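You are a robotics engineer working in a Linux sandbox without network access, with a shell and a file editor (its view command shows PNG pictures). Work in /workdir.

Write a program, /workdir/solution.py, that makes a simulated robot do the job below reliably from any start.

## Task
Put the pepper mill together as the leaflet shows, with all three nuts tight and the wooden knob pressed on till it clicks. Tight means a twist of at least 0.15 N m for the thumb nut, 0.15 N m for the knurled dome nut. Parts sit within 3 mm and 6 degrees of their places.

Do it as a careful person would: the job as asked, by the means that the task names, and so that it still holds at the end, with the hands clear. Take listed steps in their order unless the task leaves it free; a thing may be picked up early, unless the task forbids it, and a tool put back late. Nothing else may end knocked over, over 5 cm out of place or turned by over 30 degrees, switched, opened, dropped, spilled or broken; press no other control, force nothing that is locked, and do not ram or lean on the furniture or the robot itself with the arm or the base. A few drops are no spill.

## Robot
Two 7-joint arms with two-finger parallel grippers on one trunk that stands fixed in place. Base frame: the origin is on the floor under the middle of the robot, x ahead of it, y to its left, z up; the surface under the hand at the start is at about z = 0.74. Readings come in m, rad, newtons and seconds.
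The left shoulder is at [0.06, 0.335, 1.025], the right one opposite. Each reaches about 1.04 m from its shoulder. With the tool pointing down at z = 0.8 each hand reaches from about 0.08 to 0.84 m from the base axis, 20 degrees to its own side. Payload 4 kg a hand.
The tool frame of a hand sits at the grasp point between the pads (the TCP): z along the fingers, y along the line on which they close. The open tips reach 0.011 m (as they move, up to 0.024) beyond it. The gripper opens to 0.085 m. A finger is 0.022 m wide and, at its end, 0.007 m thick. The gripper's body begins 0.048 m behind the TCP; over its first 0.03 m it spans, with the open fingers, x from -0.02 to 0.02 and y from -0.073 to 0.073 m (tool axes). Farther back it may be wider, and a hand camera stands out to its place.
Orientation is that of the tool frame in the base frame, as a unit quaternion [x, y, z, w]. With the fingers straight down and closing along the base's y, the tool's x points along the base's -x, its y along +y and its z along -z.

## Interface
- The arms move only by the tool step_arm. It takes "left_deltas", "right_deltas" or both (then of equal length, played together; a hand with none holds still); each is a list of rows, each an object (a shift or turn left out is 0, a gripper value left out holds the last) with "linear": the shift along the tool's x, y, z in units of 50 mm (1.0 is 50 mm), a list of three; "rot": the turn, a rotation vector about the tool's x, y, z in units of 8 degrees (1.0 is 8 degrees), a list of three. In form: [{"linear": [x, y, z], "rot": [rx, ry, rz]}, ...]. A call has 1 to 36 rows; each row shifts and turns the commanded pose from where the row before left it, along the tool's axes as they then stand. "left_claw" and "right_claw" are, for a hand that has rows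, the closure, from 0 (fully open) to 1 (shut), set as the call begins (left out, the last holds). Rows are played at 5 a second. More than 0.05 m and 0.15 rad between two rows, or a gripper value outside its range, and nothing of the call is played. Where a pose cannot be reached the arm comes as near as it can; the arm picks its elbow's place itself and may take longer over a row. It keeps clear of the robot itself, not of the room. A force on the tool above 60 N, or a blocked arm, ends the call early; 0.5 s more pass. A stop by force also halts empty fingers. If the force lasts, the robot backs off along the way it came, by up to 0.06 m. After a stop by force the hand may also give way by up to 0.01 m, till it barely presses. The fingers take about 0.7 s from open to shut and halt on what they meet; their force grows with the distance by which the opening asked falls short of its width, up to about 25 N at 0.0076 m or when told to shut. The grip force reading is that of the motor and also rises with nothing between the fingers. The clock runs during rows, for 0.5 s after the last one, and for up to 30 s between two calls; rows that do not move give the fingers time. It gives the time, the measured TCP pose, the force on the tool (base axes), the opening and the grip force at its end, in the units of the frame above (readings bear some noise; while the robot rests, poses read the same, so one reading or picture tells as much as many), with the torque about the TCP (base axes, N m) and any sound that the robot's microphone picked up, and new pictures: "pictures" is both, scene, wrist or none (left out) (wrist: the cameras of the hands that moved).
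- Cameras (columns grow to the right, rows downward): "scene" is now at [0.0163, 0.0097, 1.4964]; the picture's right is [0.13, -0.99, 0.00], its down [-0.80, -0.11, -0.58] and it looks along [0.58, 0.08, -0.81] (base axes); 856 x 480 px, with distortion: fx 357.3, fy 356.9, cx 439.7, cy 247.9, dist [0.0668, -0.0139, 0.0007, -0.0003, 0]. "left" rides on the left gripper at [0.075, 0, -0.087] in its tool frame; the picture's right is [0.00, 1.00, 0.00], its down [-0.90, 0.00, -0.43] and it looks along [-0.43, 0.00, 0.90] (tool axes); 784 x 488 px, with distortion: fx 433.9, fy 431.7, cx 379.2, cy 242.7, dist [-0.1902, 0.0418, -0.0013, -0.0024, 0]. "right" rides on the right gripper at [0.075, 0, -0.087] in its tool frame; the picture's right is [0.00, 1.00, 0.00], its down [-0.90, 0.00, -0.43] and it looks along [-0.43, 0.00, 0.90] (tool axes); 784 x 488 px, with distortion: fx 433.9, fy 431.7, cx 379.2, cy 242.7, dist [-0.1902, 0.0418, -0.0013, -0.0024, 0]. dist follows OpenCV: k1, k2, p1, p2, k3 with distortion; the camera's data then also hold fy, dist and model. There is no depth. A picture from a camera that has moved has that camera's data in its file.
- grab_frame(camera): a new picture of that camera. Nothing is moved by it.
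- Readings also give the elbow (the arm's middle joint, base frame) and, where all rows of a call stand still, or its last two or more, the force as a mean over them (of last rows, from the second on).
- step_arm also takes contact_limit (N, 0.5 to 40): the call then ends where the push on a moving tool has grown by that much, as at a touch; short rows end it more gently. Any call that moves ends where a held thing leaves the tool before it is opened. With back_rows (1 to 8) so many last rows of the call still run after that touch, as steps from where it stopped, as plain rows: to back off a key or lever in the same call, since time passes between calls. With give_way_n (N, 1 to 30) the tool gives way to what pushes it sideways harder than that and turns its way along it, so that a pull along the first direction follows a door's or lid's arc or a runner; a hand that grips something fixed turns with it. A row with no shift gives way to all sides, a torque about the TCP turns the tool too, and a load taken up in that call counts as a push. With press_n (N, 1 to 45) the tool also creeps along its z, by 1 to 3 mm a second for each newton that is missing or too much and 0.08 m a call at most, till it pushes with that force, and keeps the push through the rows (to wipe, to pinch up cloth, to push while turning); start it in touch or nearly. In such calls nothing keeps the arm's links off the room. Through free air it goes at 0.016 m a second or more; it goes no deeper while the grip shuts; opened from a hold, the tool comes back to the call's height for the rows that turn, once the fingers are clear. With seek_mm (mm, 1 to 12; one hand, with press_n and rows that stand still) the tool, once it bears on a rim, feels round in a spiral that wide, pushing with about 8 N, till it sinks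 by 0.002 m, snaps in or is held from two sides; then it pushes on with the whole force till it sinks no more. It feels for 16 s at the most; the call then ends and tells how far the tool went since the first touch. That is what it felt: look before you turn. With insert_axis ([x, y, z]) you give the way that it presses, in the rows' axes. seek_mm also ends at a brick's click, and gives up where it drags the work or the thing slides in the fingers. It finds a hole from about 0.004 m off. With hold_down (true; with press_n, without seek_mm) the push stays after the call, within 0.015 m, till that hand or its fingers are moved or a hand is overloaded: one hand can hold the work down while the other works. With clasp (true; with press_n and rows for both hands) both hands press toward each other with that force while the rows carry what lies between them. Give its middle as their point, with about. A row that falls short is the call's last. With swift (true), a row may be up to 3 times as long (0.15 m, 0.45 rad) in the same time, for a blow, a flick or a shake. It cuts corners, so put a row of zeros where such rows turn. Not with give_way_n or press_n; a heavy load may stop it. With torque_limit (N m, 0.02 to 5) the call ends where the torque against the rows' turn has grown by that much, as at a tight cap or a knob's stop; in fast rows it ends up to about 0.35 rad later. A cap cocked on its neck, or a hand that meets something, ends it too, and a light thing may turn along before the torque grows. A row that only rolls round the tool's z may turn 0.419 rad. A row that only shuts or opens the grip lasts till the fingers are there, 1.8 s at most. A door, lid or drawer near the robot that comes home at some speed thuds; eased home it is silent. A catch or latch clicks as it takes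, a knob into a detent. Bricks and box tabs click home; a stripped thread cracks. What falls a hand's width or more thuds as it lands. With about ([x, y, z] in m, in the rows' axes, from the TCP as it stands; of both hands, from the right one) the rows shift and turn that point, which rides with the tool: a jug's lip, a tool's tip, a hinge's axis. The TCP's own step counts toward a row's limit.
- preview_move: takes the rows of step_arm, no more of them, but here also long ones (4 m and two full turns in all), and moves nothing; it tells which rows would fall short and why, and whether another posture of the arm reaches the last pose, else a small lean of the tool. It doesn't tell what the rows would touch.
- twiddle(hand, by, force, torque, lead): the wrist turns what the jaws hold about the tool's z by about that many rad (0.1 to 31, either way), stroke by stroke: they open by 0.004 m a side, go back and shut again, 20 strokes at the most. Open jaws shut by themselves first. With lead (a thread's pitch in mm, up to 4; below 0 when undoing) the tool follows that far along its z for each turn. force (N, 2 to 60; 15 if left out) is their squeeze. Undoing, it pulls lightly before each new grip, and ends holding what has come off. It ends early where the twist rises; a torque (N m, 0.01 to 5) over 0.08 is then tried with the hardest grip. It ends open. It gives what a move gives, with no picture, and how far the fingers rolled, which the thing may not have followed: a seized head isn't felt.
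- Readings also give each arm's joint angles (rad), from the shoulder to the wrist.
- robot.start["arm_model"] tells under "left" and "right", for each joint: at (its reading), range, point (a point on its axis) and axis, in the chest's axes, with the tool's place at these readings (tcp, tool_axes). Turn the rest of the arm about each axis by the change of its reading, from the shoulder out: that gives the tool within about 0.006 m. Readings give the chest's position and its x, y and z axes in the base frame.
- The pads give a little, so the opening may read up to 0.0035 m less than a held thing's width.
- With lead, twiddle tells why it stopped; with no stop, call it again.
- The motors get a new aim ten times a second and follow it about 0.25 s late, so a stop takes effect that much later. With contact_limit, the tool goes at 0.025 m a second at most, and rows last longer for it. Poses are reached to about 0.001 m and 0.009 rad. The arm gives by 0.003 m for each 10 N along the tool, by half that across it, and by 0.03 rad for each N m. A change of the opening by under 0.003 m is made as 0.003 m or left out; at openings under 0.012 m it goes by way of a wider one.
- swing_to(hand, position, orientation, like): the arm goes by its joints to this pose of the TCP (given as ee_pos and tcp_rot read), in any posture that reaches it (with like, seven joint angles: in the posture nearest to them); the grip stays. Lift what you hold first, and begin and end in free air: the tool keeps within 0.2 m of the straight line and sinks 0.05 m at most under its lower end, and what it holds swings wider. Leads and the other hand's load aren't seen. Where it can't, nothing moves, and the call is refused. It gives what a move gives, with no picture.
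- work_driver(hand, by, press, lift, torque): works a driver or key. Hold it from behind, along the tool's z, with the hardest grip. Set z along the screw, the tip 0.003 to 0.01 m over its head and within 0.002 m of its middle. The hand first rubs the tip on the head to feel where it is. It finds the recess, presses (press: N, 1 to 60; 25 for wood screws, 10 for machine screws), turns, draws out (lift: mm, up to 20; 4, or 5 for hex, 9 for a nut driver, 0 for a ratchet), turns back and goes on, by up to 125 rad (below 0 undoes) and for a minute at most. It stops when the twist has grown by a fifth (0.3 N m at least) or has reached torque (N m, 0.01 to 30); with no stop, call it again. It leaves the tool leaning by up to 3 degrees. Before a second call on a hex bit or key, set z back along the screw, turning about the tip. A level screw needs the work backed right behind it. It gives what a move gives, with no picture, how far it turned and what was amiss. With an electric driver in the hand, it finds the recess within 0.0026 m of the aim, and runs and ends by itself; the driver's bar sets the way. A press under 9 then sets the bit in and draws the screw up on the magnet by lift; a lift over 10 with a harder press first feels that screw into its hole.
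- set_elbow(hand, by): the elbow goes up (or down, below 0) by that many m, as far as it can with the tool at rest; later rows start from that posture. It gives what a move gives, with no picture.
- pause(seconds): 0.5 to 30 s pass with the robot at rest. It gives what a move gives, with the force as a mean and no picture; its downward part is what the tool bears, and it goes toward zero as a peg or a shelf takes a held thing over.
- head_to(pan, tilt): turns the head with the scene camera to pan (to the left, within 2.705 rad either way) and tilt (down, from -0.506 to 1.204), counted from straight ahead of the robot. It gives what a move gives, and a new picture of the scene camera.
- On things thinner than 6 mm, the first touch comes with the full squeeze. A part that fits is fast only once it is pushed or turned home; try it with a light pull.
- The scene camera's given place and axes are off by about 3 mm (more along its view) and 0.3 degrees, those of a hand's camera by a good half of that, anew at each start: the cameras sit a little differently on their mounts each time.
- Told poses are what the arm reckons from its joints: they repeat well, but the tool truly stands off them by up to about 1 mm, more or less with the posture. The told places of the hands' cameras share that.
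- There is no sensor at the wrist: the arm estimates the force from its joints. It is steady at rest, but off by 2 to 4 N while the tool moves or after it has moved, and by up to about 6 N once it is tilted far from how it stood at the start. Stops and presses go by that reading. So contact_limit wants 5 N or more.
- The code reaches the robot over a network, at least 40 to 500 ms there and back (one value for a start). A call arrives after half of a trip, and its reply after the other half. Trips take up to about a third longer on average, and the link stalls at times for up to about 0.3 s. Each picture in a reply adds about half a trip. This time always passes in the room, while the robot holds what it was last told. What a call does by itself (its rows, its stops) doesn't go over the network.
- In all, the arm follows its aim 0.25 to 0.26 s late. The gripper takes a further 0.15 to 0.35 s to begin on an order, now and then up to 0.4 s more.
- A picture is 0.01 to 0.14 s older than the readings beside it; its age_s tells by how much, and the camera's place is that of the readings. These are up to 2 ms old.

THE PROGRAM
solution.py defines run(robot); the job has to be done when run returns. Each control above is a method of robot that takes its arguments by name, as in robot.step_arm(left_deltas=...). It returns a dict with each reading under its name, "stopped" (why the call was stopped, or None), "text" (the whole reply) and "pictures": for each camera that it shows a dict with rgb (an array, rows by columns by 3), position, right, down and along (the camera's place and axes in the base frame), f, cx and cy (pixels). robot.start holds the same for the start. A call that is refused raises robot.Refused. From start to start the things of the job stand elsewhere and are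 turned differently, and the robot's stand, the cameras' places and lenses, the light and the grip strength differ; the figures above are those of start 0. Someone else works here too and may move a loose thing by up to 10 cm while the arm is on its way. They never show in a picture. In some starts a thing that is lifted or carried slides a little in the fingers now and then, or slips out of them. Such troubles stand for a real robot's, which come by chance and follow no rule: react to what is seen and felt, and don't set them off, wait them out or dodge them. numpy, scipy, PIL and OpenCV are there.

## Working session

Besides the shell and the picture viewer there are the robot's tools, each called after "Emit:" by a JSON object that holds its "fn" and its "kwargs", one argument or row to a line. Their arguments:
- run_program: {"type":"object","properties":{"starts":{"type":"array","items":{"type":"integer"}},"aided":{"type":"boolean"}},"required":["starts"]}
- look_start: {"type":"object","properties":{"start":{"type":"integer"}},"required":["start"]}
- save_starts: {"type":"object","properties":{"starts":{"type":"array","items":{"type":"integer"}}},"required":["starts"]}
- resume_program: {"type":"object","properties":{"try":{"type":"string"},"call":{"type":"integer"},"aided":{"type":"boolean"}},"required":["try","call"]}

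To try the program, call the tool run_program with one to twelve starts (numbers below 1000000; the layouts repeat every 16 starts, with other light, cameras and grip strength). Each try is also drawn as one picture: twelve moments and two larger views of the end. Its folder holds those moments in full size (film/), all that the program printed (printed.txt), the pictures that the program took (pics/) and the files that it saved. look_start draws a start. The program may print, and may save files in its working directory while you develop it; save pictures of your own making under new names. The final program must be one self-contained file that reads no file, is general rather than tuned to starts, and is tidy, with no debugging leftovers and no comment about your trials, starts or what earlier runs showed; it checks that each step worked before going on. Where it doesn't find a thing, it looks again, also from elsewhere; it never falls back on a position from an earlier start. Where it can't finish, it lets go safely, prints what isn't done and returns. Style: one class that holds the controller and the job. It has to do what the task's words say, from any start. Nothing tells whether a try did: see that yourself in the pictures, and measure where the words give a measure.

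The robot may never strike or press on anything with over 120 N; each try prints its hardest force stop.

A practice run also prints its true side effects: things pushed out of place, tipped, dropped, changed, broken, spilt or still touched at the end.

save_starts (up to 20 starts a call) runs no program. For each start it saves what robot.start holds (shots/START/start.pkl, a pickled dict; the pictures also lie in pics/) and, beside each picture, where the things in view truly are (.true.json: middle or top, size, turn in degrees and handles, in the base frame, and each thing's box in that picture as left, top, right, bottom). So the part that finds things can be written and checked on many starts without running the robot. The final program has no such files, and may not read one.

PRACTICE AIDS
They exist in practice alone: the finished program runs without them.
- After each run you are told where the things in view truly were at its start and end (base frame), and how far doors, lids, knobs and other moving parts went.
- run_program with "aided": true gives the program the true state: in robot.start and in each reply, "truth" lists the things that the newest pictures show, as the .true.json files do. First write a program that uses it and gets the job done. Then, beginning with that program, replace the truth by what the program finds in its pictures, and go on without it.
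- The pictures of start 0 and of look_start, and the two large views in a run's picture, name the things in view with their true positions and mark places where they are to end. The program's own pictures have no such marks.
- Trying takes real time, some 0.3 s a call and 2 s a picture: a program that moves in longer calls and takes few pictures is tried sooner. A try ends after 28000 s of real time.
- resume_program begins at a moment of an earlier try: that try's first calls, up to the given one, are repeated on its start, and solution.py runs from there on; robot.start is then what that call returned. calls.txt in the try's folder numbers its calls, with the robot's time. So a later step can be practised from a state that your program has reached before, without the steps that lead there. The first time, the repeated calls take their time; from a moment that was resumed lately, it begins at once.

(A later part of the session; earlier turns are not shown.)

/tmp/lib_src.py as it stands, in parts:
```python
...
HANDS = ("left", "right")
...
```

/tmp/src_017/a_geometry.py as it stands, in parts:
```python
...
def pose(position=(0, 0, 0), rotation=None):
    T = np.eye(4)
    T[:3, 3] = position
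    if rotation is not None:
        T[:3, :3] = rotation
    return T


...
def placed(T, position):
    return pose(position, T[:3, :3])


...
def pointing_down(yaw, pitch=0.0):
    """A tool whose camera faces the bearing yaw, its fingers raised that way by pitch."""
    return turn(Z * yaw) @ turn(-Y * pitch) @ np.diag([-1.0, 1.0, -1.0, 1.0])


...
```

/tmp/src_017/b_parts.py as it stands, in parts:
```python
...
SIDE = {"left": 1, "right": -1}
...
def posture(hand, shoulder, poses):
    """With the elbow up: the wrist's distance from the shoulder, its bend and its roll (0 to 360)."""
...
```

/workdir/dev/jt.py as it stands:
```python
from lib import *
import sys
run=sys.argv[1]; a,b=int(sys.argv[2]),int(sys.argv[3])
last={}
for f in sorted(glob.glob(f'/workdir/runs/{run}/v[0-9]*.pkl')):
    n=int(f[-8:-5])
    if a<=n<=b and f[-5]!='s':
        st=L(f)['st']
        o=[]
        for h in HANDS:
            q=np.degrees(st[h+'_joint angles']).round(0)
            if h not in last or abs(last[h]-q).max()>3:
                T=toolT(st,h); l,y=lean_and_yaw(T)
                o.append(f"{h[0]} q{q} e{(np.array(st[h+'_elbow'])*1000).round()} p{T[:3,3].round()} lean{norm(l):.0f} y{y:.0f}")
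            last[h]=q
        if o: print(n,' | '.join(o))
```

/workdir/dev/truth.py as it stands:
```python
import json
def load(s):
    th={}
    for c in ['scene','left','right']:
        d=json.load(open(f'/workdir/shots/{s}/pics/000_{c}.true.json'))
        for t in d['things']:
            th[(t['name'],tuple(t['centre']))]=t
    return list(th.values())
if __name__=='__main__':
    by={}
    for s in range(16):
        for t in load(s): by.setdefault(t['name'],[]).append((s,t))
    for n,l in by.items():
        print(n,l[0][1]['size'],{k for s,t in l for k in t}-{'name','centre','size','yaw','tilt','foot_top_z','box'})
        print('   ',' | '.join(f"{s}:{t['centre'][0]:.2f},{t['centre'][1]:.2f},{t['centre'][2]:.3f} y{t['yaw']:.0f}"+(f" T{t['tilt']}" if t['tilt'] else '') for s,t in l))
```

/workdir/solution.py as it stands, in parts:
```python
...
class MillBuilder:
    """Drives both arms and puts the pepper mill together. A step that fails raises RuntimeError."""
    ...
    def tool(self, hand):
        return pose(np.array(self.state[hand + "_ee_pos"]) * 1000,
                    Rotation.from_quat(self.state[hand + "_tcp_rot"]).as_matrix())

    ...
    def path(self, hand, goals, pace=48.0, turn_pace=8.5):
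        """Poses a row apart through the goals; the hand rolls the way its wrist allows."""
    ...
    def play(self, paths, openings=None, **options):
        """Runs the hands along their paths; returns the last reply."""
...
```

```bash
cd /workdir; cat dev/rec.py dev/trace.py; cat dev/fake.py
```

```text
import pickle as _pickle, time as _time, sys as _sys
class _Recorder:
    def __init__(s, robot):
        s._r = robot; s.start = robot.start; s.Refused = robot.Refused; s.n = 0; s.st = dict(robot.start); s.t0 = _time.time()
        s.log = open('log.txt', 'w'); s._save(robot.start, 'start')
    def _save(s, o, who):
        for c, p in (o.get('pictures') or {}).items():
            q = {k: v for k, v in p.items() if k != 'rgb'}; q['png'] = cv2.imencode('.png', p['rgb'], [16, 3])[1]
            _pickle.dump({'pic': q, 'truth': o.get('truth'), 'who': who, 'st': {k: v for k, v in s.st.items() if k not in ('pictures', 'text', 'truth')}}, open(f'v{s.n:03d}{c[0]}.pkl', 'wb'))
    def __getattr__(s, name):
        def call(**k):
            f = _sys._getframe(1); who = []
            while f and len(who) < 7 and f.f_code.co_name != 'run': who.append(f.f_code.co_name); f = f.f_back
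            who = '<'.join(w for w in who if w not in ('play', 'go', 'look', '<lambda>', '<listcomp>', '<genexpr>'))
            s.n += 1
            try: o = getattr(s._r, name)(**k)
            except Exception as e:
                print(s.n, name, who, 'REFUSED', e, file=s.log, flush=True); raise
            s.st.update(o); s._save(o, who)
            args = {a: (len(b) if a.endswith('deltas') else round(b, 3) if isinstance(b, float) else b) for a, b in k.items()}
            hs = [h for h in ('left', 'right') if h + '_deltas' in k or k.get('hand') == h]
            known = ('ee_pos', 'tcp_rot', 'force', 'moment', 'finger_gap', 'joint angles', 'elbow', 'chest position', 'chest axes', 'head pan, tilt', 'time')
            extra = [l for l in o.get('text', '').split('\n') if not l.split(':')[0].endswith(known) and 'allow a turn' not in l] if name != 'grab_frame' else []
            print(s.n, f"t={s.st['time']} w={_time.time() - s.t0:.0f}", name, who, args, *[f"{h[0]}:{np.round(np.array(s.st[h + '_ee_pos']) * 1000, 1).tolist()} F{s.st[h + '_force']} g{s.st[h + '_finger_gap'] * 1000:.1f}/{s.st[h + '_gripper_force']} q67={s.st[h + '_joint angles'][5:]}" for h in hs], 'STOP ' + str(o['stopped']) if o.get('stopped') else '', *extra, file=s.log, flush=True)
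            return o
        return call
np.set_printoptions(precision=1,suppress=True,linewidth=200)
class _Over(Exception): pass
class Dev(MillBuilder):
    finished=None
    def say(s,*a): print('   #',*[f'{x:.2f}' if isinstance(x,float) else x for x in a],file=s.robot.log,flush=True)
    def where(s,kind,T): return f"{carry(T,SHAPES[kind].middle)} T{angle(T[:3,2],Z):.0f} y{bearing(T[:3,0]):.0f}"
    def told(s,T):
        l,y=lean_and_yaw(T); return f"{T[:3,3]} lean {norm(l):.0f} yaw {y:.0f}"
    def checkpoint(s,tag):
        _pickle.dump({k:v for k,v in vars(s).items() if k not in('robot','state')},open(f'ck_{s.robot.n:03d}.pkl','wb')); s.say('CHECKPOINT',tag,s.robot.n,f'cpu {_time.process_time():.0f}')
        if _time.time()-s.robot.t0>_LIMIT: raise _Over
    def trace_trouble(s,name,e):
        s.say('TROUBLE',name,e); print(s.robot.n,'TROUBLE',name,str(e)[:150]); s.checkpoint('trouble')
    def trace_gauge(s,name,views,things,poses,supports,names):
        C=poses[0]; d=inverse(things[0][1])@C; out=[f'case {supports[0]:.2f} d{d[:3,3]} {bearing(d[:3,0]):.1f}']
        for n,th,T,u in zip(names+['HELD'],things[1:],poses[1:],supports[1:]):
            l=inverse(C)@T; out.append(f'| {n} {u:.2f} {l[:3,3]} lean{turn_vector(swing(Z,l[:3,2]))[:2]} y{bearing(l[:3,0]):.1f}'+(f' d{carry(inverse(th[1]@th[2]),carry(T,th[2][:3,3]))}' if n=='HELD' else ''))
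        s.say('gauge',name,*out)
        _pickle.dump({'name':name,'names':names,'fitted':list(s.fitted),'held':s.held.part.kind if s.held else None,'ns':[v.n for v in views],'cams':[v.T for v in views],'mount':s.mount,'before':[t[1:] for t in things],'poses':poses,'screens':[(k,T) for k,T in s.fixtures if k in('leaflet','holder')]},open(f'g{s.robot.n:03d}.pkl','wb'))
def run(robot):
    r=robot if type(robot).__name__=='Fake' else _Recorder(robot)
    if _CK:
        d=Dev.__new__(Dev); vars(d).update(_CK['vars']); d.robot=r; d.state=dict(robot.start); r.n=_CK['n']
    else: d=Dev(r); d.finished=[]
    try: d.build()
    except _Over: print('time limit')
    print('wall',round(_time.time()-r.t0),'cpu',round(_time.process_time()),'calls',r.n,'done',len(d.finished))
"""offline stand-in for the robot: ray-cast pictures, kinematic contacts. Only for catching program errors."""
import sys, os, glob, pickle, time, traceback
import truth as TR
from scipy.spatial import cKDTree
for f in sorted(glob.glob('/workdir/src/[a-y]_*.py')): pass
src=''.join(open(f).read() for f in sorted(glob.glob('/workdir/src/[a-y]_*.py')))+open('/workdir/dev/rec.py').read()+'_CK=None\n_LIMIT=1e9\n'+open('/workdir/dev/trace.py').read()
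open('/tmp/fake_src.py','w').write(src); exec(compile(src,'/tmp/fake_src.py','exec'))
NAMES={'pepper mill case':'case','mill drawer':'drawer','square outer burr':'burr','mill shaft':'shaft','cone burr':'cone','copper hopper':'hopper','mill bridge':'bridge','brass bush':'bush','steel collar':'collar','mill crank':'crank','thumb nut':'nut','knurled dome nut':'dome','wooden crank knob':'knob'}
def layout(n):
    ts=TR.load(n); out=[]; g=lambda nm:[t for t in ts if t['name']==nm]
    sh=g('mill shaft')[0]; S=shift(*np.array(sh['centre'][:2])*1000,BOARD)@turn(Z*sh['yaw']); B=S@inverse(HOLDER_PLACE)
    rb=g('ribbed white board')[0]; R=shift(*np.array(rb['centre'][:2])*1000,TABLE)@turn(Z*rb['yaw'])
    fx=[('board',B),('board',R),('holder',S),('peg',B@PEG_PLACE),*[('rib',R@p) for p in RIB_PLACES]]
    for t in ts:
        k=NAMES.get(t['name'])
        if not k: continue
        c=np.array(t['centre'])*1000; ax=Y
        if t['tilt']:
            b=min((B,R),key=lambda T:norm(T[:2,3]-c[:2])); l=carry(inverse(b),c); o=b[:3,:3]@((X*np.sign(l[0])) if abs(l[0])>abs(l[1]) else Y*np.sign(l[1])); ax=np.cross(Z,o)
        T=pose(c)@turn(ax*t['tilt'])@turn(Z*t['yaw'])@pose(-SHAPES[k].middle)
        if not t['tilt']: T=placed(T,(*T[:2,3],round(t['foot_top_z'][0]*1000)))
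        out.append(SimpleNamespace(kind=k,T=T))
    C=[t for t in out if t.kind=='case'][0].T
    far=max(carry(t.T,SHAPES[t.kind].skin[:,0])[:,0].max() for t in out if abs(t.T[1,3]-50)<215)
    fx.append(('leaflet',shift(max(far+25,C[0,3]+170),20,TABLE)@turn(-Z*90)))
    return fx,out
def cast(s,o,d):
    best=np.full(len(d),np.inf)
    with np.errstate(all='ignore'):
        for cx,cy,r0,z0,r1,z1 in s.bands:
            sl=(r1-r0)/(z1-z0); px,py,pz=o[0]-cx,o[1]-cy,o[2]; r=r0+sl*(pz-z0); dr=sl*d[:,2]
            a=d[:,0]**2+d[:,1]**2-dr*dr; b=px*d[:,0]+py*d[:,1]-r*dr; c=px*px+py*py-r*r; root=np.sqrt(b*b-a*c)
            for t in((-b-root)/a,(-b+root)/a):
                z=pz+t*d[:,2]; ok=(t>5)&((z-z0)*(z-z1)<=0)&(t<best); best[ok]=t[ok]
        for h in s.hulls:
            rate=d@h[:,:3].T+1e-12; t=(h[:,3]-h[:,:3]@o)/rate
            en=np.where(rate<0,t,0).max(1); le=np.where(rate>0,t,1e9).min(1); ok=(en<le)&(en>5)&(en<best); best[ok]=en[ok]
    return best
class Fake:
    fake=True
    class Refused(Exception): pass
    def __init__(s,n,events=()):
        s.start=pickle.load(open(f'/workdir/shots/{n}/start.pkl','rb')); s.fx,s.things=layout(n); s.n=0; s.t=0; s.t0=time.time(); s.log=sys.stdout; s.events=dict(events)
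        s.C=[t for t in s.things if t.kind=='case'][0]
        s.T={h:pose(np.array(s.start[h+'_ee_pos'])*1000,Rotation.from_quat(s.start[h+'_tcp_rot']).as_matrix()) for h in HANDS}
        s.g={h:85. for h in HANDS}; s.held={}; s.roll={h:180-np.degrees(s.start[h+'_joint angles'][6]) for h in HANDS}; s.rng=np.random.default_rng(n)
        s.sh={h:np.array([60,335*SIDE[h],1025.]) for h in HANDS}; s.pic=s.start['pictures']['left']; p=s.pic
        px=np.stack(np.meshgrid(np.arange(784.),np.arange(488.)),-1).reshape(-1,1,2)
        fl=cv2.undistortPointsIter((px-(p['cx'],p['cy']))/(p['f'],p['fy']),np.eye(3),np.array(p['dist']),None,None,(3,30,1e-7))[:,0]
        s.rays=np.c_[fl,np.ones(len(fl))].reshape(488,784,3)
        s.cam=inverse(s.T['left'])@make_view(p).told
    def reply(s,stopped=None,**k):
        s.n+=1; o={'stopped':stopped,'text':'','time':s.t,'pictures':{},**k}
        for h in HANDS:
            o.update({h+'_ee_pos':s.T[h][:3,3]/1000,h+'_tcp_rot':Rotation.from_matrix(s.T[h][:3,:3]).as_quat(),h+'_finger_gap':s.g[h]/1000,h+'_gripper_force':30. if h in s.held else 0,h+'_force':[0,0,0],h+'_joint angles':[0]*6+[np.radians(180-s.roll[h])]})
        return o
    def pause(s,seconds): s.t+=seconds; return s.reply()
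    def grab_frame(s,camera):
        E=s.T[camera]@s.cam; o=E[:3,3]; d=s.rays@E[:3,:3].T; p=s.pic
        v=SimpleNamespace(T=E,focal=np.array([p['f'],p['fy']]),centre=np.array([p['cx'],p['cy']]),dist=np.array(p['dist']))
        depth=np.where(d[...,2]<-.02,(TABLE-o[2])/np.minimum(d[...,2],-.02),3000.); col=np.zeros((488,784,3)); col[:]=(0,0,0)
        items=[(SHAPES[k],T,PAINTS[PAINT_OF.get(k,'white')][0]) for k,T in s.fx+[(t.kind,t.T) for t in s.things]]+[(gripper(s.g[h]),s.T[h],(-.16,-.26,-1.8)) for h in HANDS]
        for sh,T,c in items:
            P=carry(T,sh.skin[::5,0]); P=P[(P-o)@E[:3,2]>15]
            if not len(P): continue
            q=project(v,P); lo=np.clip(q.min(0)-14,0,(784,488)).astype(int); hi=np.clip(q.max(0)+14,0,(784,488)).astype(int)
            if (hi<=lo).any(): continue
            w=np.s_[lo[1]:hi[1],lo[0]:hi[0]]; t=cast(sh,carry(inverse(T),o),d[w].reshape(-1,3)@T[:3,:3]).reshape(depth[w].shape)
            m=t<depth[w]; depth[w][m]=t[m]; col[w][m]=c
        P=d*depth[...,None]; nrm=unit(np.cross(np.gradient(P,axis=0),np.gradient(P,axis=1)))
        shade=0.55+0.45*np.abs(nrm@unit([-.3,.25,1]))
        G=np.log(150*shade)+col[...,2]; rgb=np.exp(np.dstack([G+.16+col[...,0],G,G-.25-col[...,1]]))
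        rgb=np.clip(cv2.GaussianBlur(rgb,(0,0),.6)+s.rng.normal(0,1.5,rgb.shape),0,255).astype(np.uint8); cv2.imwrite(f'f{s.n+1:03d}.jpg',rgb[...,::-1])
        s.t+=.2; return s.reply(pictures={camera:{**p,'rgb':rgb,'position':o/1000,'right':E[:3,0],'down':E[:3,1],'along':E[:3,2]}})
    def claw(s,h,want):
        if h in s.held:
            if want>s.g[h]+1: del s.held[h]; s.g[h]=want
            return
        if want<s.g[h]:
            pad=carry(s.T[h],Z*(tip_reach(want)-5))
            for t in s.things:
                if t.kind=='case': continue
                l=carry(inverse(s.T[h])@t.T,SHAPES[t.kind].skin[:,0]); pw=min(PINCHES[t.kind],key=lambda p:abs(p.width+SPARE-s.g[h])); w=pw.width
                if t.kind=='crank' and norm(pad-carry(t.T,(78,0,20)))<12 and want<6: s.g[h]=6; s.held[h]=(SimpleNamespace(kind='pin',T=None),np.eye(4)); return
                m=(abs(l[:,0])<11)&(l[:,2]<tip_reach(w)-1)&(l[:,2]>-10)&(abs(l[:,1])<s.g[h]/2)
                if m.sum()>8 and want<w and np.ptp(l[m,1])>w-6:
                    A=inverse(s.T[h])@t.T
                    if t.kind not in PERIOD and (t.kind!='hopper' or w>20): A=A@turn(Z*(bearing(A[1,:2])-90))
                    elif t.kind=='hopper': A=A@turn(Z*(bearing(carry(inverse(t.T),pad))+90))
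                    elif t.kind=='burr' and abs(A[1,1])<.7: A=A@turn(Z*90)
                    B=squeezed(pw,A)@inverse(A)@inverse(s.T[h])@t.T
                    s.held[h]=(t,B); t.T=s.T[h]@B; s.g[h]=w; print('      grip',t.kind); return
        s.g[h]=want
    def stop_z(s,t):
        l=inverse(s.C.T)@t.T
        if norm(l[:2,3])>100 or t.kind=='drawer': return carry(t.T,SHAPES[t.kind].skin[:,0])[:,2].min()-(TABLE if t.kind!='shaft' else BOARD)
        st=min([v for v in STEPS.values() if v.kind==t.kind],key=lambda v:norm(v.seat[:2,3]-l[:2,3]))
        off=norm(st.seat[:2,3]-l[:2,3]); z={'nut':130,'dome':154.4,'knob':152 if not s.events.get('clicked') else 147.6}.get(t.kind,st.seat[2,3])
        if off>2.2 or s.events.get('stick')==t.kind: z=st.ledges[0]
        return l[2,3]-z
    def step_arm(s,**k):
        hs=[h for h in HANDS if h+'_deltas' in k]; n=len(k[hs[0]+'_deltas']); assert 1<=n<=36 and all(len(k[h+'_deltas'])==n for h in hs); extra={}
        for h in hs:
            for r in k[h+'_deltas']: assert norm(r['linear'])<=1 and norm(r['rot'])*8<=8.59,r
            if h+'_claw' in k: s.claw(h,85*(1-k[h+'_claw']))
        ground=terrain(np.concatenate([carry(T,SHAPES[kk].skin[:,0]) for kk,T in s.fx+[(t.kind,t.T) for t in s.things if not any(t is x[0] for x in s.held.values())]]))
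        warn=set(); bad=[]; p0={h:s.T[h][:3,3].round().tolist() for h in hs}; stopped=None; s.t+=.5
        for i in range(n):
            s.t+=max(.2,max(norm(k[h+'_deltas'][i]['linear'])*2 for h in hs)*('contact_limit' in k))
            for h in hs:
                r=k[h+'_deltas'][i]; old=s.T[h]; s.T[h]=T=old@pose(np.array(r['linear'])*50)@turn(np.array(r['rot'])*8)
                st,b,ro=posture(h,s.sh[h],T); s.roll[h]+=wrapped(ro-s.roll[h])
                if st>733 or b>117 or abs(s.roll[h]-180)>175: warn.add(f'{h} reach '+('stretch' if st>733 else 'bend' if b>117 else 'roll')); bad.append((h[0],i,T[:3,3].round().tolist(),round(float(st)),round(float(b)),round(float(s.roll[h]))))
                if norm(T[:3,3]-old[:3,3])>16 and intrusion(ground,gripper_points(round(s.g[h]))*(1,1,1,0),[T])[0,0]>0: warn.add(f'{h} COLLIDES')
                if h in s.held and s.held[h][0].kind!='pin':
                    t,B=s.held[h]; t.T=T@B; d=s.stop_z(t)
                    if t.kind=='knob' and k.get('contact_limit',0)>=20 and d<0 and not s.events.get('clicked'): s.events['clicked']=True; extra['heard']='snap'; d=s.stop_z(t)
                    if d<0 and T[2,3]<old[2,3]: s.T[h]=moved(T,-Z*d); t.T=s.T[h]@B; stopped='force'; warn|={'UNGUARDED'} if 'contact_limit' not in k else set()
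                    if s.events.get('drop')==t.kind and T[2,3]>830 and norm(T[:2,3]-old[:2,3])>10:
                        del s.events['drop'],s.held[h]; s.g[h]=0; stopped='left the tool'; t.T=resting(t.kind,shift(400,T[1,3]+30,0)@turn(Z*40)@turn(Y*s.events['tilt']),TABLE)
                elif s.g[h]<1:
                    D=[t for t in s.things if t.kind=='drawer'][0]; l=carry(inverse(D.T),T[:3,3])
                    if abs(l[0])<15 and l[2]<45 and -29.7<l[1]<-15: D.T=D.T@shift(y=l[1]+29.7)
                if s.events.get('move') and h not in s.held:
                    t=[t for t in s.things if t.kind==s.events['move']][0]
                    if norm(T[:3,3]-t.T[:3,3])<(90 if t.kind!='case' else 300): t.T=moved(t.T,s.events['by']); del s.events['move']; print('      MOVED')
            if len(hs)==2 or i==n-1:
                a,b=(carry(s.T[h],gripper_points(round(s.g[h]))[::6,:3]) for h in HANDS)
                if cKDTree(a).query(b)[0].min()<18: warn.add('HANDS NEAR')
            if stopped: break
        if warn: print('   !!',s.n+1,*warn,'<'.join(f.name for f in traceback.extract_stack()[-2:-8:-1]),p0,bad[:1],len(bad),bad[-1:],'->',{h:(s.T[h][:3,3].round().tolist(),round(float(s.roll[h]))) for h in hs})
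        return s.reply(stopped,**extra)
    def twiddle(s,hand,**k):
        s.t+=60; t=min([t for t in s.things if t.kind in('nut','dome')],key=lambda t:norm(t.T[:3,3]-s.T[hand][:3,3])); l=inverse(s.C.T)@t.T
        print('      twiddle off',carry(inverse(t.T),s.T[hand][:3,3])); d=min(2.5,l[2,3]-(122.8 if t.kind=='nut' else 147.6)); t.T=moved(t.T,-Z*d); s.T[hand]=moved(s.T[hand],-Z*d); s.g[hand]=36
        return s.reply('the twist at the wrist rose to the torque asked for' if d<2.5 else None,**{'fingers rolled':d*6.3})
_like=likeness
def likeness(tones,kind): return _like(tones,'collar' if kind=='dome' else kind)
def _cal(s,hand,views):
    tones=np.concatenate([table_tones(v) for v in views]); s.tint[hand]=np.median(tones[tones[:,1]>np.percentile(tones[:,1],45)],0)[:2]
    for v in views: balance(v,s.tint[hand])
Dev.calibrate=_cal
def oracle(r):
    def survey(s):
        s.surveys+=1; s.case=r.C.T.copy(); s.fixtures=r.fx; s.tint={h:np.array([.155,.24]) for h in HANDS}
        s.loose=[SimpleNamespace(kind=t.kind,T=t.T.copy()) for t in r.things if t.kind!='case' and not any(norm(t.T[:3,3]-(s.case@T)[:3,3])<10 for T in s.fitted.values()) and not any(t is x[0] for x in r.held.values())]
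    Dev.survey=survey
def blind(r):
    oracle(r); near=lambda k,T:min([t for t in r.things if t.kind==k],key=lambda t:norm(t.T[:3,3]-T[:3,3]))
    Dev.look=lambda s,h,screens=():SimpleNamespace()
    Dev.match=lambda s,v,p:near(p.kind,p.T).T.copy(); Dev.recheck=lambda *a:None; Dev.sight=lambda *a:None; Dev.find_case=lambda s:None
    def gauge(s,hand,name):
        if s.held: s.check_grip(); return s.carried()
        t=near(STEPS[name].kind,s.case@s.fitted[name]); s.fitted[name]=placed(s.fitted[name],(inverse(s.case)@t.T)[:3,3]); return s.fitted[name]
    Dev.gauge=gauge
if __name__=='__main__':
    for n in sys.argv[2].split(','):
        os.makedirs(f'/tmp/fake{n}',exist_ok=True); os.chdir(f'/tmp/fake{n}'); r=Fake(int(n),eval(sys.argv[3]) if len(sys.argv)>3 else {}); print('=== layout',n)
        {'blind':blind,'oracle':oracle,'full':lambda r:0}[sys.argv[1]](r); run(r); print('sim time',round(r.t))
        print(' | '.join(f"{t.kind} {(inverse(r.C.T)@t.T)[:3,3]}" for t in r.things))
```

```bash
cd /workdir; ls shots | head -80 | tr '\n' ' '; cat > /tmp/e.py <<'E'
from lib import *
import pickle
for d in sorted(glob.glob('/workdir/shots/*/start.pkl'),key=lambda p:int(p.split('/')[-2])):
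    s=pickle.load(open(d,'rb'))
    print(d.split('/')[-2], *(np.degrees(s[h+'_joint angles']).round() for h in HANDS), *((np.array(s[h+'_ee_pos'])*1000).round() for h in HANDS))
print(s['arm_model']['left']['range'] if 'range' in s['arm_model']['left'] else s['arm_model']['left'])
E
dev/py /tmp/e.py; dev/py jt.py 017_start43 0 14
```

```text
0 1 10 11 12 13 14 15 2 3 4 5 6 7 8 9 0 [  2.  18. -35.  78.  10.  87. 144.] [  5.  18. -32.  76.   9.  88. 144.] [ 437.  142. 1103.] [ 439. -136. 1106.]
1 [ 18.  22. -22.  70.   8.  89. 142.] [-51.  29. -85.  84.  29.  93. 148.] [ 451.   91. 1105.] [ 439. -320. 1108.]
2 [  3.  33. -35.  73.  18.  80. 143.] [-38.  36. -79.  90.  36.  84. 137.] [ 527.  131. 1017.] [ 471. -271. 1028.]
3 [  8.  19. -30.  73.  10.  91. 143.] [-45.  40. -87.  94.  40.  85. 134.] [ 443.  123. 1117.] [ 455. -297. 1022.]
4 [  6.  17. -28.  80.   8.  85. 146.] [-29.  30. -67.  80.  27.  87. 144.] [ 438.  142. 1092.] [ 485. -246. 1072.]
5 [ -3.  18. -39.  83.  11.  84. 144.] [-38.  33. -74.  90.  32.  82. 141.] [ 432.  156. 1083.] [ 470. -274. 1032.]
6 [ 23.  27. -20.  79.   9.  75. 138.] [-43.  33. -83.  86.  33.  89. 141.] [ 456.   52. 1013.] [ 460. -288. 1069.]
7 [  1.  32. -38.  73.  19.  82. 143.] [-48.  32. -86.  86.  32.  91. 144.] [ 525.  142. 1030.] [ 447. -310. 1084.]
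8 [ -0.  32. -39.  72.  19.  83. 143.] [-31.  33. -69.  88.  31.  80. 140.] [ 523.  147. 1037.] [ 482. -250. 1018.]
9 [ -0.  23. -42.  85.  16.  78. 137.] [  42.   30.   67.   91.  -28.   78. -151.] [ 443.  122. 1037.] [ 498. -336. 1010.]
10 [  3.  16. -30.  83.   8.  83. 147.] [ -9.  19. -45.  88.  13.  79. 143.] [ 433.  155. 1084.] [ 430. -166. 1057.]
11 [ 21.  24. -20.  72.   8.  85. 140.] [  25.   22.   51.   93.  -18.   73. -151.] [ 455.   69. 1075.] [ 477. -407. 1010.]
12 [ 14.  22. -25.  78.   9.  82. 141.] [-25.  17. -62.  83.  15.  89. 144.] [ 449.  100. 1066.] [ 414. -200. 1114.]
13 [  0.  32. -38.  74.  19.  80. 143.] [-33.  30. -67.  89.  28.  80. 144.] [ 525.  144. 1023.] [ 476. -263. 1030.]
14 [-25.  22. -47.  91.  17.  74. 156.] [ -1.  21. -41.  83.  14.  81. 139.] [ 471.  271. 1021.] [ 441. -131. 1062.]
15 [  6.  21. -33.  82.  12.  80. 140.] [-25.  28. -58.  84.  24.  81. 147.] [ 445.  117. 1054.] [ 486. -244. 1044.]
[[-3.05433, 3.05433], [-2.19911, 2.19911], [-3.05433, 3.05433], [0.03491, 2.53073], [-3.05433, 3.05433], [-2.04204, 2.04204], [-3.05433, 3.05433]]
0 l q[ 26.  20. -25.  83.   8.  79. 129.] e[ 187.  275. 1422.] p[ 375.   30. 1053.] lean0 y-0 | r q[113. -35.  74.  91.  34.  98. 144.] e[ 160. -545. 1373.] p[ 409. -358. 1110.] lean0 y-0
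2 l q[  3.  21. -21.  93.  -1.  80. 146.] e[ 207.  328. 1419.] p[ 385.  182. 1000.] lean15 y11 | r q[120. -38.  96. 101.  24.  84. 114.] e[ 198. -545. 1360.] p[ 388. -326. 1000.] lean16 y-36
5 l q[-25.  17.  -4.  97.  -6.  79. 152.] e[ 170.  386. 1427.] p[ 390.  413. 1000.] lean15 y50 | r q[167. -45. 102.  87.  30.  90. 114.] e[ 346. -383. 1329.] p[ 385.  -94. 1000.] lean16 y-0
8 l q[-13.  34.  -6.  70.  -1.  83. 143.] e[ 287.  386. 1375.] p[563. 389. 996.] lean7 y45 | r q[175. -56. 104.  60.  47.  99. 115.] e[ 405. -345. 1266.] p[550. -85. 996.] lean7 y-11
11 l q[  9.  36. -13.  66.   3.  84. 140.] e[ 304.  298. 1366.] p[552. 167. 996.] lean7 y19 | r q[144. -52. 102.  74.  43.  94. 110.] e[ 333. -510. 1290.] p[ 558. -305.  996.] lean8 y-36
14 l q[ 16.  47.  -9.  49.  11.  80. 134.] e[ 357.  253. 1313.] p[678. 140. 977.] lean7 y23 | r q[163. -57. 111.  55.  58.  92. 112.] e[ 399. -421. 1257.] p[ 689. -270.  976.] lean6 y-35
```

```bash
cd /workdir; cat src/a_geometry.py src/b_parts.py > solution.py; cat >> solution.py <<'E'
import time
def run(robot):
    st=dict(robot.start)
    sh={h:np.array(st["chest position"])*1000+np.array(st["arm_model"][h]["point"][1])*1000 for h in HANDS}
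    def show(tag,h):
        print(tag,h,st['time'],np.degrees(st[h+'_joint angles']).round(),(np.array(st[h+'_ee_pos'])*1000).round(),(np.array(st[h+'_elbow'])*1000).round(),st.get('stopped'))
    def sw(h,T,like=None):
        roll=float(posture(h,sh[h],T)[2])
        like=like or [-35,22,0,85,0,75,180-roll]
        t=time.time()
        try:
            r=robot.swing_to(hand=h,position=(T[:3,3]/1000).tolist(),orientation=Rotation.from_matrix(T[:3,:3]).as_quat().tolist(),like=np.radians(like).tolist())
            st.update(r); show(f'ok roll {roll:.0f} w{time.time()-t:.0f}',h); print('   ',[l for l in r['text'].split('\n') if not l.startswith(('left_','right_','chest','head','time'))])
        except robot.Refused as e: print('refused',h,T[:3,3],e)
    P={h:placed(pointing_down(-70*SIDE[h]),(430,600*SIDE[h],1000)) for h in HANDS}
    for h in HANDS: show('start',h)
    for h in ('right','left'):
        T=pose(np.array(st[h+'_ee_pos'])*1000,Rotation.from_quat(st[h+'_tcp_rot']).as_matrix())
        sw(h,T); sw(h,P[h])
    h='right'
    sw(h,P[h],[145,-22,175,85,0,75,60]); sw(h,P[h])
    sw(h,P[h],[145,-22,-175,85,0,75,60]); sw(h,P[h])
    sw(h,P[h],[-35,22,0,85,175,-75,-100]); sw(h,P[h])
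    sw(h,P[h],[-35,22,0,85,-175,-75,-100]); sw(h,P[h])
E
```

```text
(no output)
```

Emit:
{"fn": "run_program", "kwargs": {
  "starts": [43]
}}

```text
start 43: the program ran to its end; ended at 53 s after 12 calls; force stops 0; side effects: none; picture: runs/018_start43/film.png
truly, at the start (base frame, m): pepper mill case middle [0.614, -0.041, 0.807], turned -104.0 degrees; mill drawer middle [0.5, 0.314, 0.764], turned -18.0 degrees; square outer burr middle [0.854, 0.253, 0.755], turned 44.0 degrees; mill shaft middle [0.712, 0.146, 0.803], turned -91.0 degrees; cone burr middle [0.639, 0.19, 0.769], turned -85.0 degrees; copper hopper middle [0.659, 0.333, 0.768], turned -129.0 degrees; mill bridge middle [0.737, -0.348, 0.76], turned -90.0 degrees; brass bush middle [0.508, -0.162, 0.748], turned -161.0 degrees; steel collar middle [0.625, -0.35, 0.752], turned -90.0 degrees; mill crank middle [0.685, -0.342, 0.769], turned -90.0 degrees; thumb nut middle [0.42, 0.007, 0.747], turned 162.0 degrees; thumb nut middle [0.422, -0.079, 0.747], turned 86.0 degrees; knurled dome nut middle [0.578, -0.328, 0.757], turned 166.0 degrees; wooden crank knob middle [0.542, -0.21, 0.752], turned 31.0 degrees; ribbed white board middle [0.645, -0.35, 0.75], turned -90.0 degrees; large white board middle [0.629, 0.238, 0.759], turned -91.0 degrees
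truly, at the end (base frame, m): pepper mill case middle [0.614, -0.041, 0.807], turned -104.0 degrees; mill drawer middle [0.5, 0.314, 0.764], turned -18.0 degrees; square outer burr middle [0.854, 0.253, 0.755], turned 44.0 degrees; mill shaft middle [0.712, 0.146, 0.803], turned -91.0 degrees; cone burr middle [0.639, 0.19, 0.769], turned -85.0 degrees; copper hopper middle [0.659, 0.333, 0.768], turned -129.0 degrees; mill bridge middle [0.737, -0.348, 0.76], turned -90.0 degrees; brass bush middle [0.508, -0.162, 0.748], turned -161.0 degrees; steel collar middle [0.625, -0.35, 0.752], turned -90.0 degrees; mill crank middle [0.685, -0.342, 0.769], turned -90.0 degrees; thumb nut middle [0.42, 0.007, 0.747], turned 162.0 degrees; thumb nut middle [0.422, -0.079, 0.747], turned 86.0 degrees; knurled dome nut middle [0.578, -0.328, 0.757], turned 166.0 degrees; wooden crank knob middle [0.542, -0.21, 0.752], turned 31.0 degrees; white cake box right side middle [0.468, 0.6, 0.741], turned to -0.0 degrees (shut 90.0, open 0.0); white cake box right front ear middle [0.361, 0.6, 0.741], turned to -0.0 degrees (shut 90.0, open 0.0)
truly, parts that move: white cake box right side turns from 90 (shut) to 0 (open) degrees: -0 at the start, -0 to -0 on the way, -0 at the end; white cake box right front ear turns from 90 (shut) to 0 (open) degrees: -0 at the start, -0 to -0 on the way, -0 at the end
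start left 0.0 [ 26.  20. -25.  83.   8.  79. 129.] [ 375.   30. 1053.] [ 187.  275. 1422.] None
start right 0.0 [113. -35.  74.  91.  34.  98. 144.] [ 409. -358. 1110.] [ 160. -545. 1373.] None
ok roll 355 w13 right 16.9 [   0.    5.    5.   90.   -0.   85. -175.] [ 409. -358. 1110.] [  95. -335. 1444.] None
    []
ok roll 253 w5 right 23.0 [-35.  23.   2.  86.  -1.  71. -73.] [ 430. -600. 1000.] [ 190. -428. 1413.] None
    []
ok roll 44 w3 left 24.7 [ 15.  23. -43.  83.  16.  80. 122.] [ 375.   30. 1052.] [ 216.  297. 1414.] None
    []
ok roll 254 w9 left 35.4 [-35.  23.   3.  87.  -1.  71. -72.] [ 430.  600. 1000.] [ 191.  427. 1413.] None
    []
ok roll 253 w4 right 38.7 [ -1.  29.  55.  88. -24.  76. -51.] [ 430. -600.  999.] [ 268. -343. 1390.] None
    []
ok roll 253 w4 right 42.0 [-35.  22.   3.  87.  -1.  71. -73.] [ 430. -600. 1000.] [ 189. -426. 1414.] None
    []
refused right [ 430. -600. 1000.] it found no way there; nothing moved
ok roll 253 w1 right 43.2 [-35.  22.   3.  87.  -1.  71. -73.] [ 430. -600. 1000.] [ 189. -426. 1414.] None
    []
ok roll 253 w2 right 44.9 [-44.  23. -11.  86.   5.  71. -78.] [ 430. -600. 1000.] [ 175. -448. 1412.] None
    []
ok roll 253 w1 right 46.4 [-35.  22.   2.  87.  -1.  71. -73.] [ 430. -600. 1000.] [ 189. -427. 1414.] None
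    []
ok roll 253 w3 right 49.7 [ -2.  29.  55.  88. -24.  76. -51.] [ 430. -600. 1000.] [ 268. -344. 1391.] None
    []
ok roll 253 w4 right 53.0 [-35.  23.   3.  87.  -1.  71. -73.] [ 430. -600. 1000.] [ 190. -426. 1413.] None
    []
```

```bash
cd /workdir; dev/py jt.py 017_start38 140 160 | cut -c1-200; dev/py jt.py 017_start49 95 118 | cut -c1-200
cat src/[a-k]_*.py | grep -v '#D$' > solution.py; cat >> solution.py <<'E'
import time
def run(robot):
    m=MillBuilder(robot); st=m.state; sh=m.shoulder
    def show(tag,h):
        print(tag,h,st['time'],np.degrees(st[h+'_joint angles']).round(),(np.array(st[h+'_ee_pos'])*1000).round(),(np.array(st[h+'_elbow'])*1000).round(),st.get('stopped'))
    def sw(h,T,like=None):
        roll=float(posture(h,sh[h],T)[2])
        like=like or [-35,22,0,85,0,75,180-roll]
        t=time.time()
        try:
            r=robot.swing_to(hand=h,position=(T[:3,3]/1000).tolist(),orientation=Rotation.from_matrix(T[:3,:3]).as_quat().tolist(),like=np.radians(like).tolist())
            st.update(r); m.aim[h]=m.tool(h); show(f'ok roll {roll:.0f}',h)
        except robot.Refused as e: print('refused',h,T[:3,3],e)
    def go(h,T):
        m.play({h:m.path(h,[T])}); show('went',h)
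    P={h:placed(pointing_down(-70*SIDE[h]),(430,600*SIDE[h],1000)) for h in HANDS}
    V={h:placed(pointing_down(-70*SIDE[h]),(400,380*SIDE[h],1100)) for h in HANDS}
    h='right'
    show('start',h)
    go(h,P[h]); sw(h,P[h]); 
    q=np.degrees(st[h+'_joint angles'])
    if q[1]<0:
        sw(h,V[h]); sw(h,P[h])
    print('wrist')
    W=placed(pointing_down(-20,80),(900,-500,1250))
    go(h,W); q=np.degrees(st[h+'_joint angles']); sw(h,W,[*q[:4],q[4]+170 if q[4]<0 else q[4]-170,-q[5],q[6]+180 if q[6]<0 else q[6]-180])
    go(h,P[h]); sw(h,P[h]); sw(h,V[h]); sw(h,P[h])
E
```

```text
140 l q[  54.   84.   90.    3.  -85.  115. -171.] e[ 314.   -3. 1062.] p[ 465. -156.  797.] lean19 y-59 | r q[-34.  35.  -6. 107. -51.  59. -45.] e[ 257. -472. 1368.] p[ 513. -337.  907.] lean46 y70
95 l q[165. -54. 131.  67.   2.  71. -90.] e[ 392.  404. 1273.] p[587.  67. 947.] lean37 y-110 | r q[ 58.  56.  57.  72. -44.  75. -70.] e[ 251.  -35. 1256.] p[554. -28. 863.] lean2 y113
107 l q[ 175.  -56.  140.   50.   30.   82. -105.] e[ 405.  342. 1267.] p[684. 190. 922.] lean3 y-100 | r q[ 40.  16.  89. 104. -16.  76. -57.] e[ 160. -260. 1428.] p[ 350. -500. 1041.] lean0 y70
109 l q[175. -64. 109.  53.  61.  92.  76.] e[ 435.  348. 1215.] p[665. 136. 922.] lean2 y60
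111 l q[ 175.  -60.  129.   53.   43.   82. -125.] e[ 423.  345. 1237.] p[679. 161. 889.] lean1 y-90
114 l q[ 174.  -64.  129.   57.   45.   75. -126.] e[ 435.  352. 1216.] p[680. 160. 836.] lean1 y-90
```

Emit:
{"fn": "run_program", "kwargs": {
  "starts": [43]
}}

```text
start 43: the program crashed; ended at 42 s after 7 calls; force stops 0; side effects: none; picture: runs/019_start43/film.png
truly, at the start (base frame, m): pepper mill case middle [0.614, -0.041, 0.807], turned -104.0 degrees; mill drawer middle [0.5, 0.314, 0.764], turned -18.0 degrees; square outer burr middle [0.854, 0.253, 0.755], turned 44.0 degrees; mill shaft middle [0.712, 0.146, 0.803], turned -91.0 degrees; cone burr middle [0.639, 0.19, 0.769], turned -85.0 degrees; copper hopper middle [0.659, 0.333, 0.768], turned -129.0 degrees; mill bridge middle [0.737, -0.348, 0.76], turned -90.0 degrees; brass bush middle [0.508, -0.162, 0.748], turned -161.0 degrees; steel collar middle [0.625, -0.35, 0.752], turned -90.0 degrees; mill crank middle [0.685, -0.342, 0.769], turned -90.0 degrees; thumb nut middle [0.42, 0.007, 0.747], turned 162.0 degrees; thumb nut middle [0.422, -0.079, 0.747], turned 86.0 degrees; knurled dome nut middle [0.578, -0.328, 0.757], turned 166.0 degrees; wooden crank knob middle [0.542, -0.21, 0.752], turned 31.0 degrees; ribbed white board middle [0.645, -0.35, 0.75], turned -90.0 degrees; large white board middle [0.629, 0.238, 0.759], turned -91.0 degrees
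truly, at the end (base frame, m): pepper mill case middle [0.614, -0.041, 0.807], turned -104.0 degrees; mill drawer middle [0.5, 0.314, 0.764], turned -18.0 degrees; square outer burr middle [0.854, 0.253, 0.755], turned 44.0 degrees; mill shaft middle [0.712, 0.146, 0.803], turned -91.0 degrees; cone burr middle [0.639, 0.19, 0.769], turned -85.0 degrees; copper hopper middle [0.659, 0.333, 0.768], turned -129.0 degrees; mill bridge middle [0.737, -0.348, 0.76], turned -90.0 degrees; brass bush middle [0.508, -0.162, 0.748], turned -161.0 degrees; steel collar middle [0.625, -0.35, 0.752], turned -90.0 degrees; mill crank middle [0.685, -0.342, 0.769], turned -90.0 degrees; thumb nut middle [0.42, 0.007, 0.747], turned 162.0 degrees; thumb nut middle [0.422, -0.079, 0.747], turned 86.0 degrees; knurled dome nut middle [0.578, -0.328, 0.757], turned 166.0 degrees; wooden crank knob middle [0.542, -0.21, 0.752], turned 31.0 degrees; folded orange t-shirt middle [0.605, -0.624, 0.771], turned -89.0 degrees; folded grey t-shirt middle [0.615, -0.62, 0.75], turned -91.0 degrees
start right 0.0 [113. -35.  74.  91.  34.  98. 144.] [ 409. -358. 1110.] [ 160. -545. 1373.] None
went right 7.7 [120. -25. 149.  88.  13.  71. -83.] [ 430. -600.  998.] [ 162. -470. 1409.] None
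ok roll 253 right 15.5 [-34.  23.   3.  87.  -1.  71. -73.] [ 430. -600. 1000.] [ 190. -426. 1413.] None
wrist
went right 25.5 [-12.  37.  -9.  64.  96.  17.  86.] [ 900. -500. 1250.] [ 305. -386. 1363.] None
ok roll 99 right 35.6 [-13.  37. -12.  64. -82. -18. -94.] [ 900. -500. 1250.] [ 304. -391. 1362.] None
Traceback (most recent call last):
  File "solution.py", line 1483, in run
    go(h,P[h]); sw(h,P[h]); sw(h,V[h]); sw(h,P[h])
    ~~^^^^^^^^
  File "solution.py", line 1471, in go
    m.play({h:m.path(h,[T])}); show('went',h)
    ~~~~~~^^^^^^^^^^^^^^^^^^^
  File "solution.py", line 1386, in play
    reply = self.note(self.robot.step_arm(**orders, **options))
                      ~~~~~~~~~~~~~~~~~~~^^^^^^^^^^^^^^^^^^^^^
Refused: row 1 steps farther than a row can; nothing moved
```

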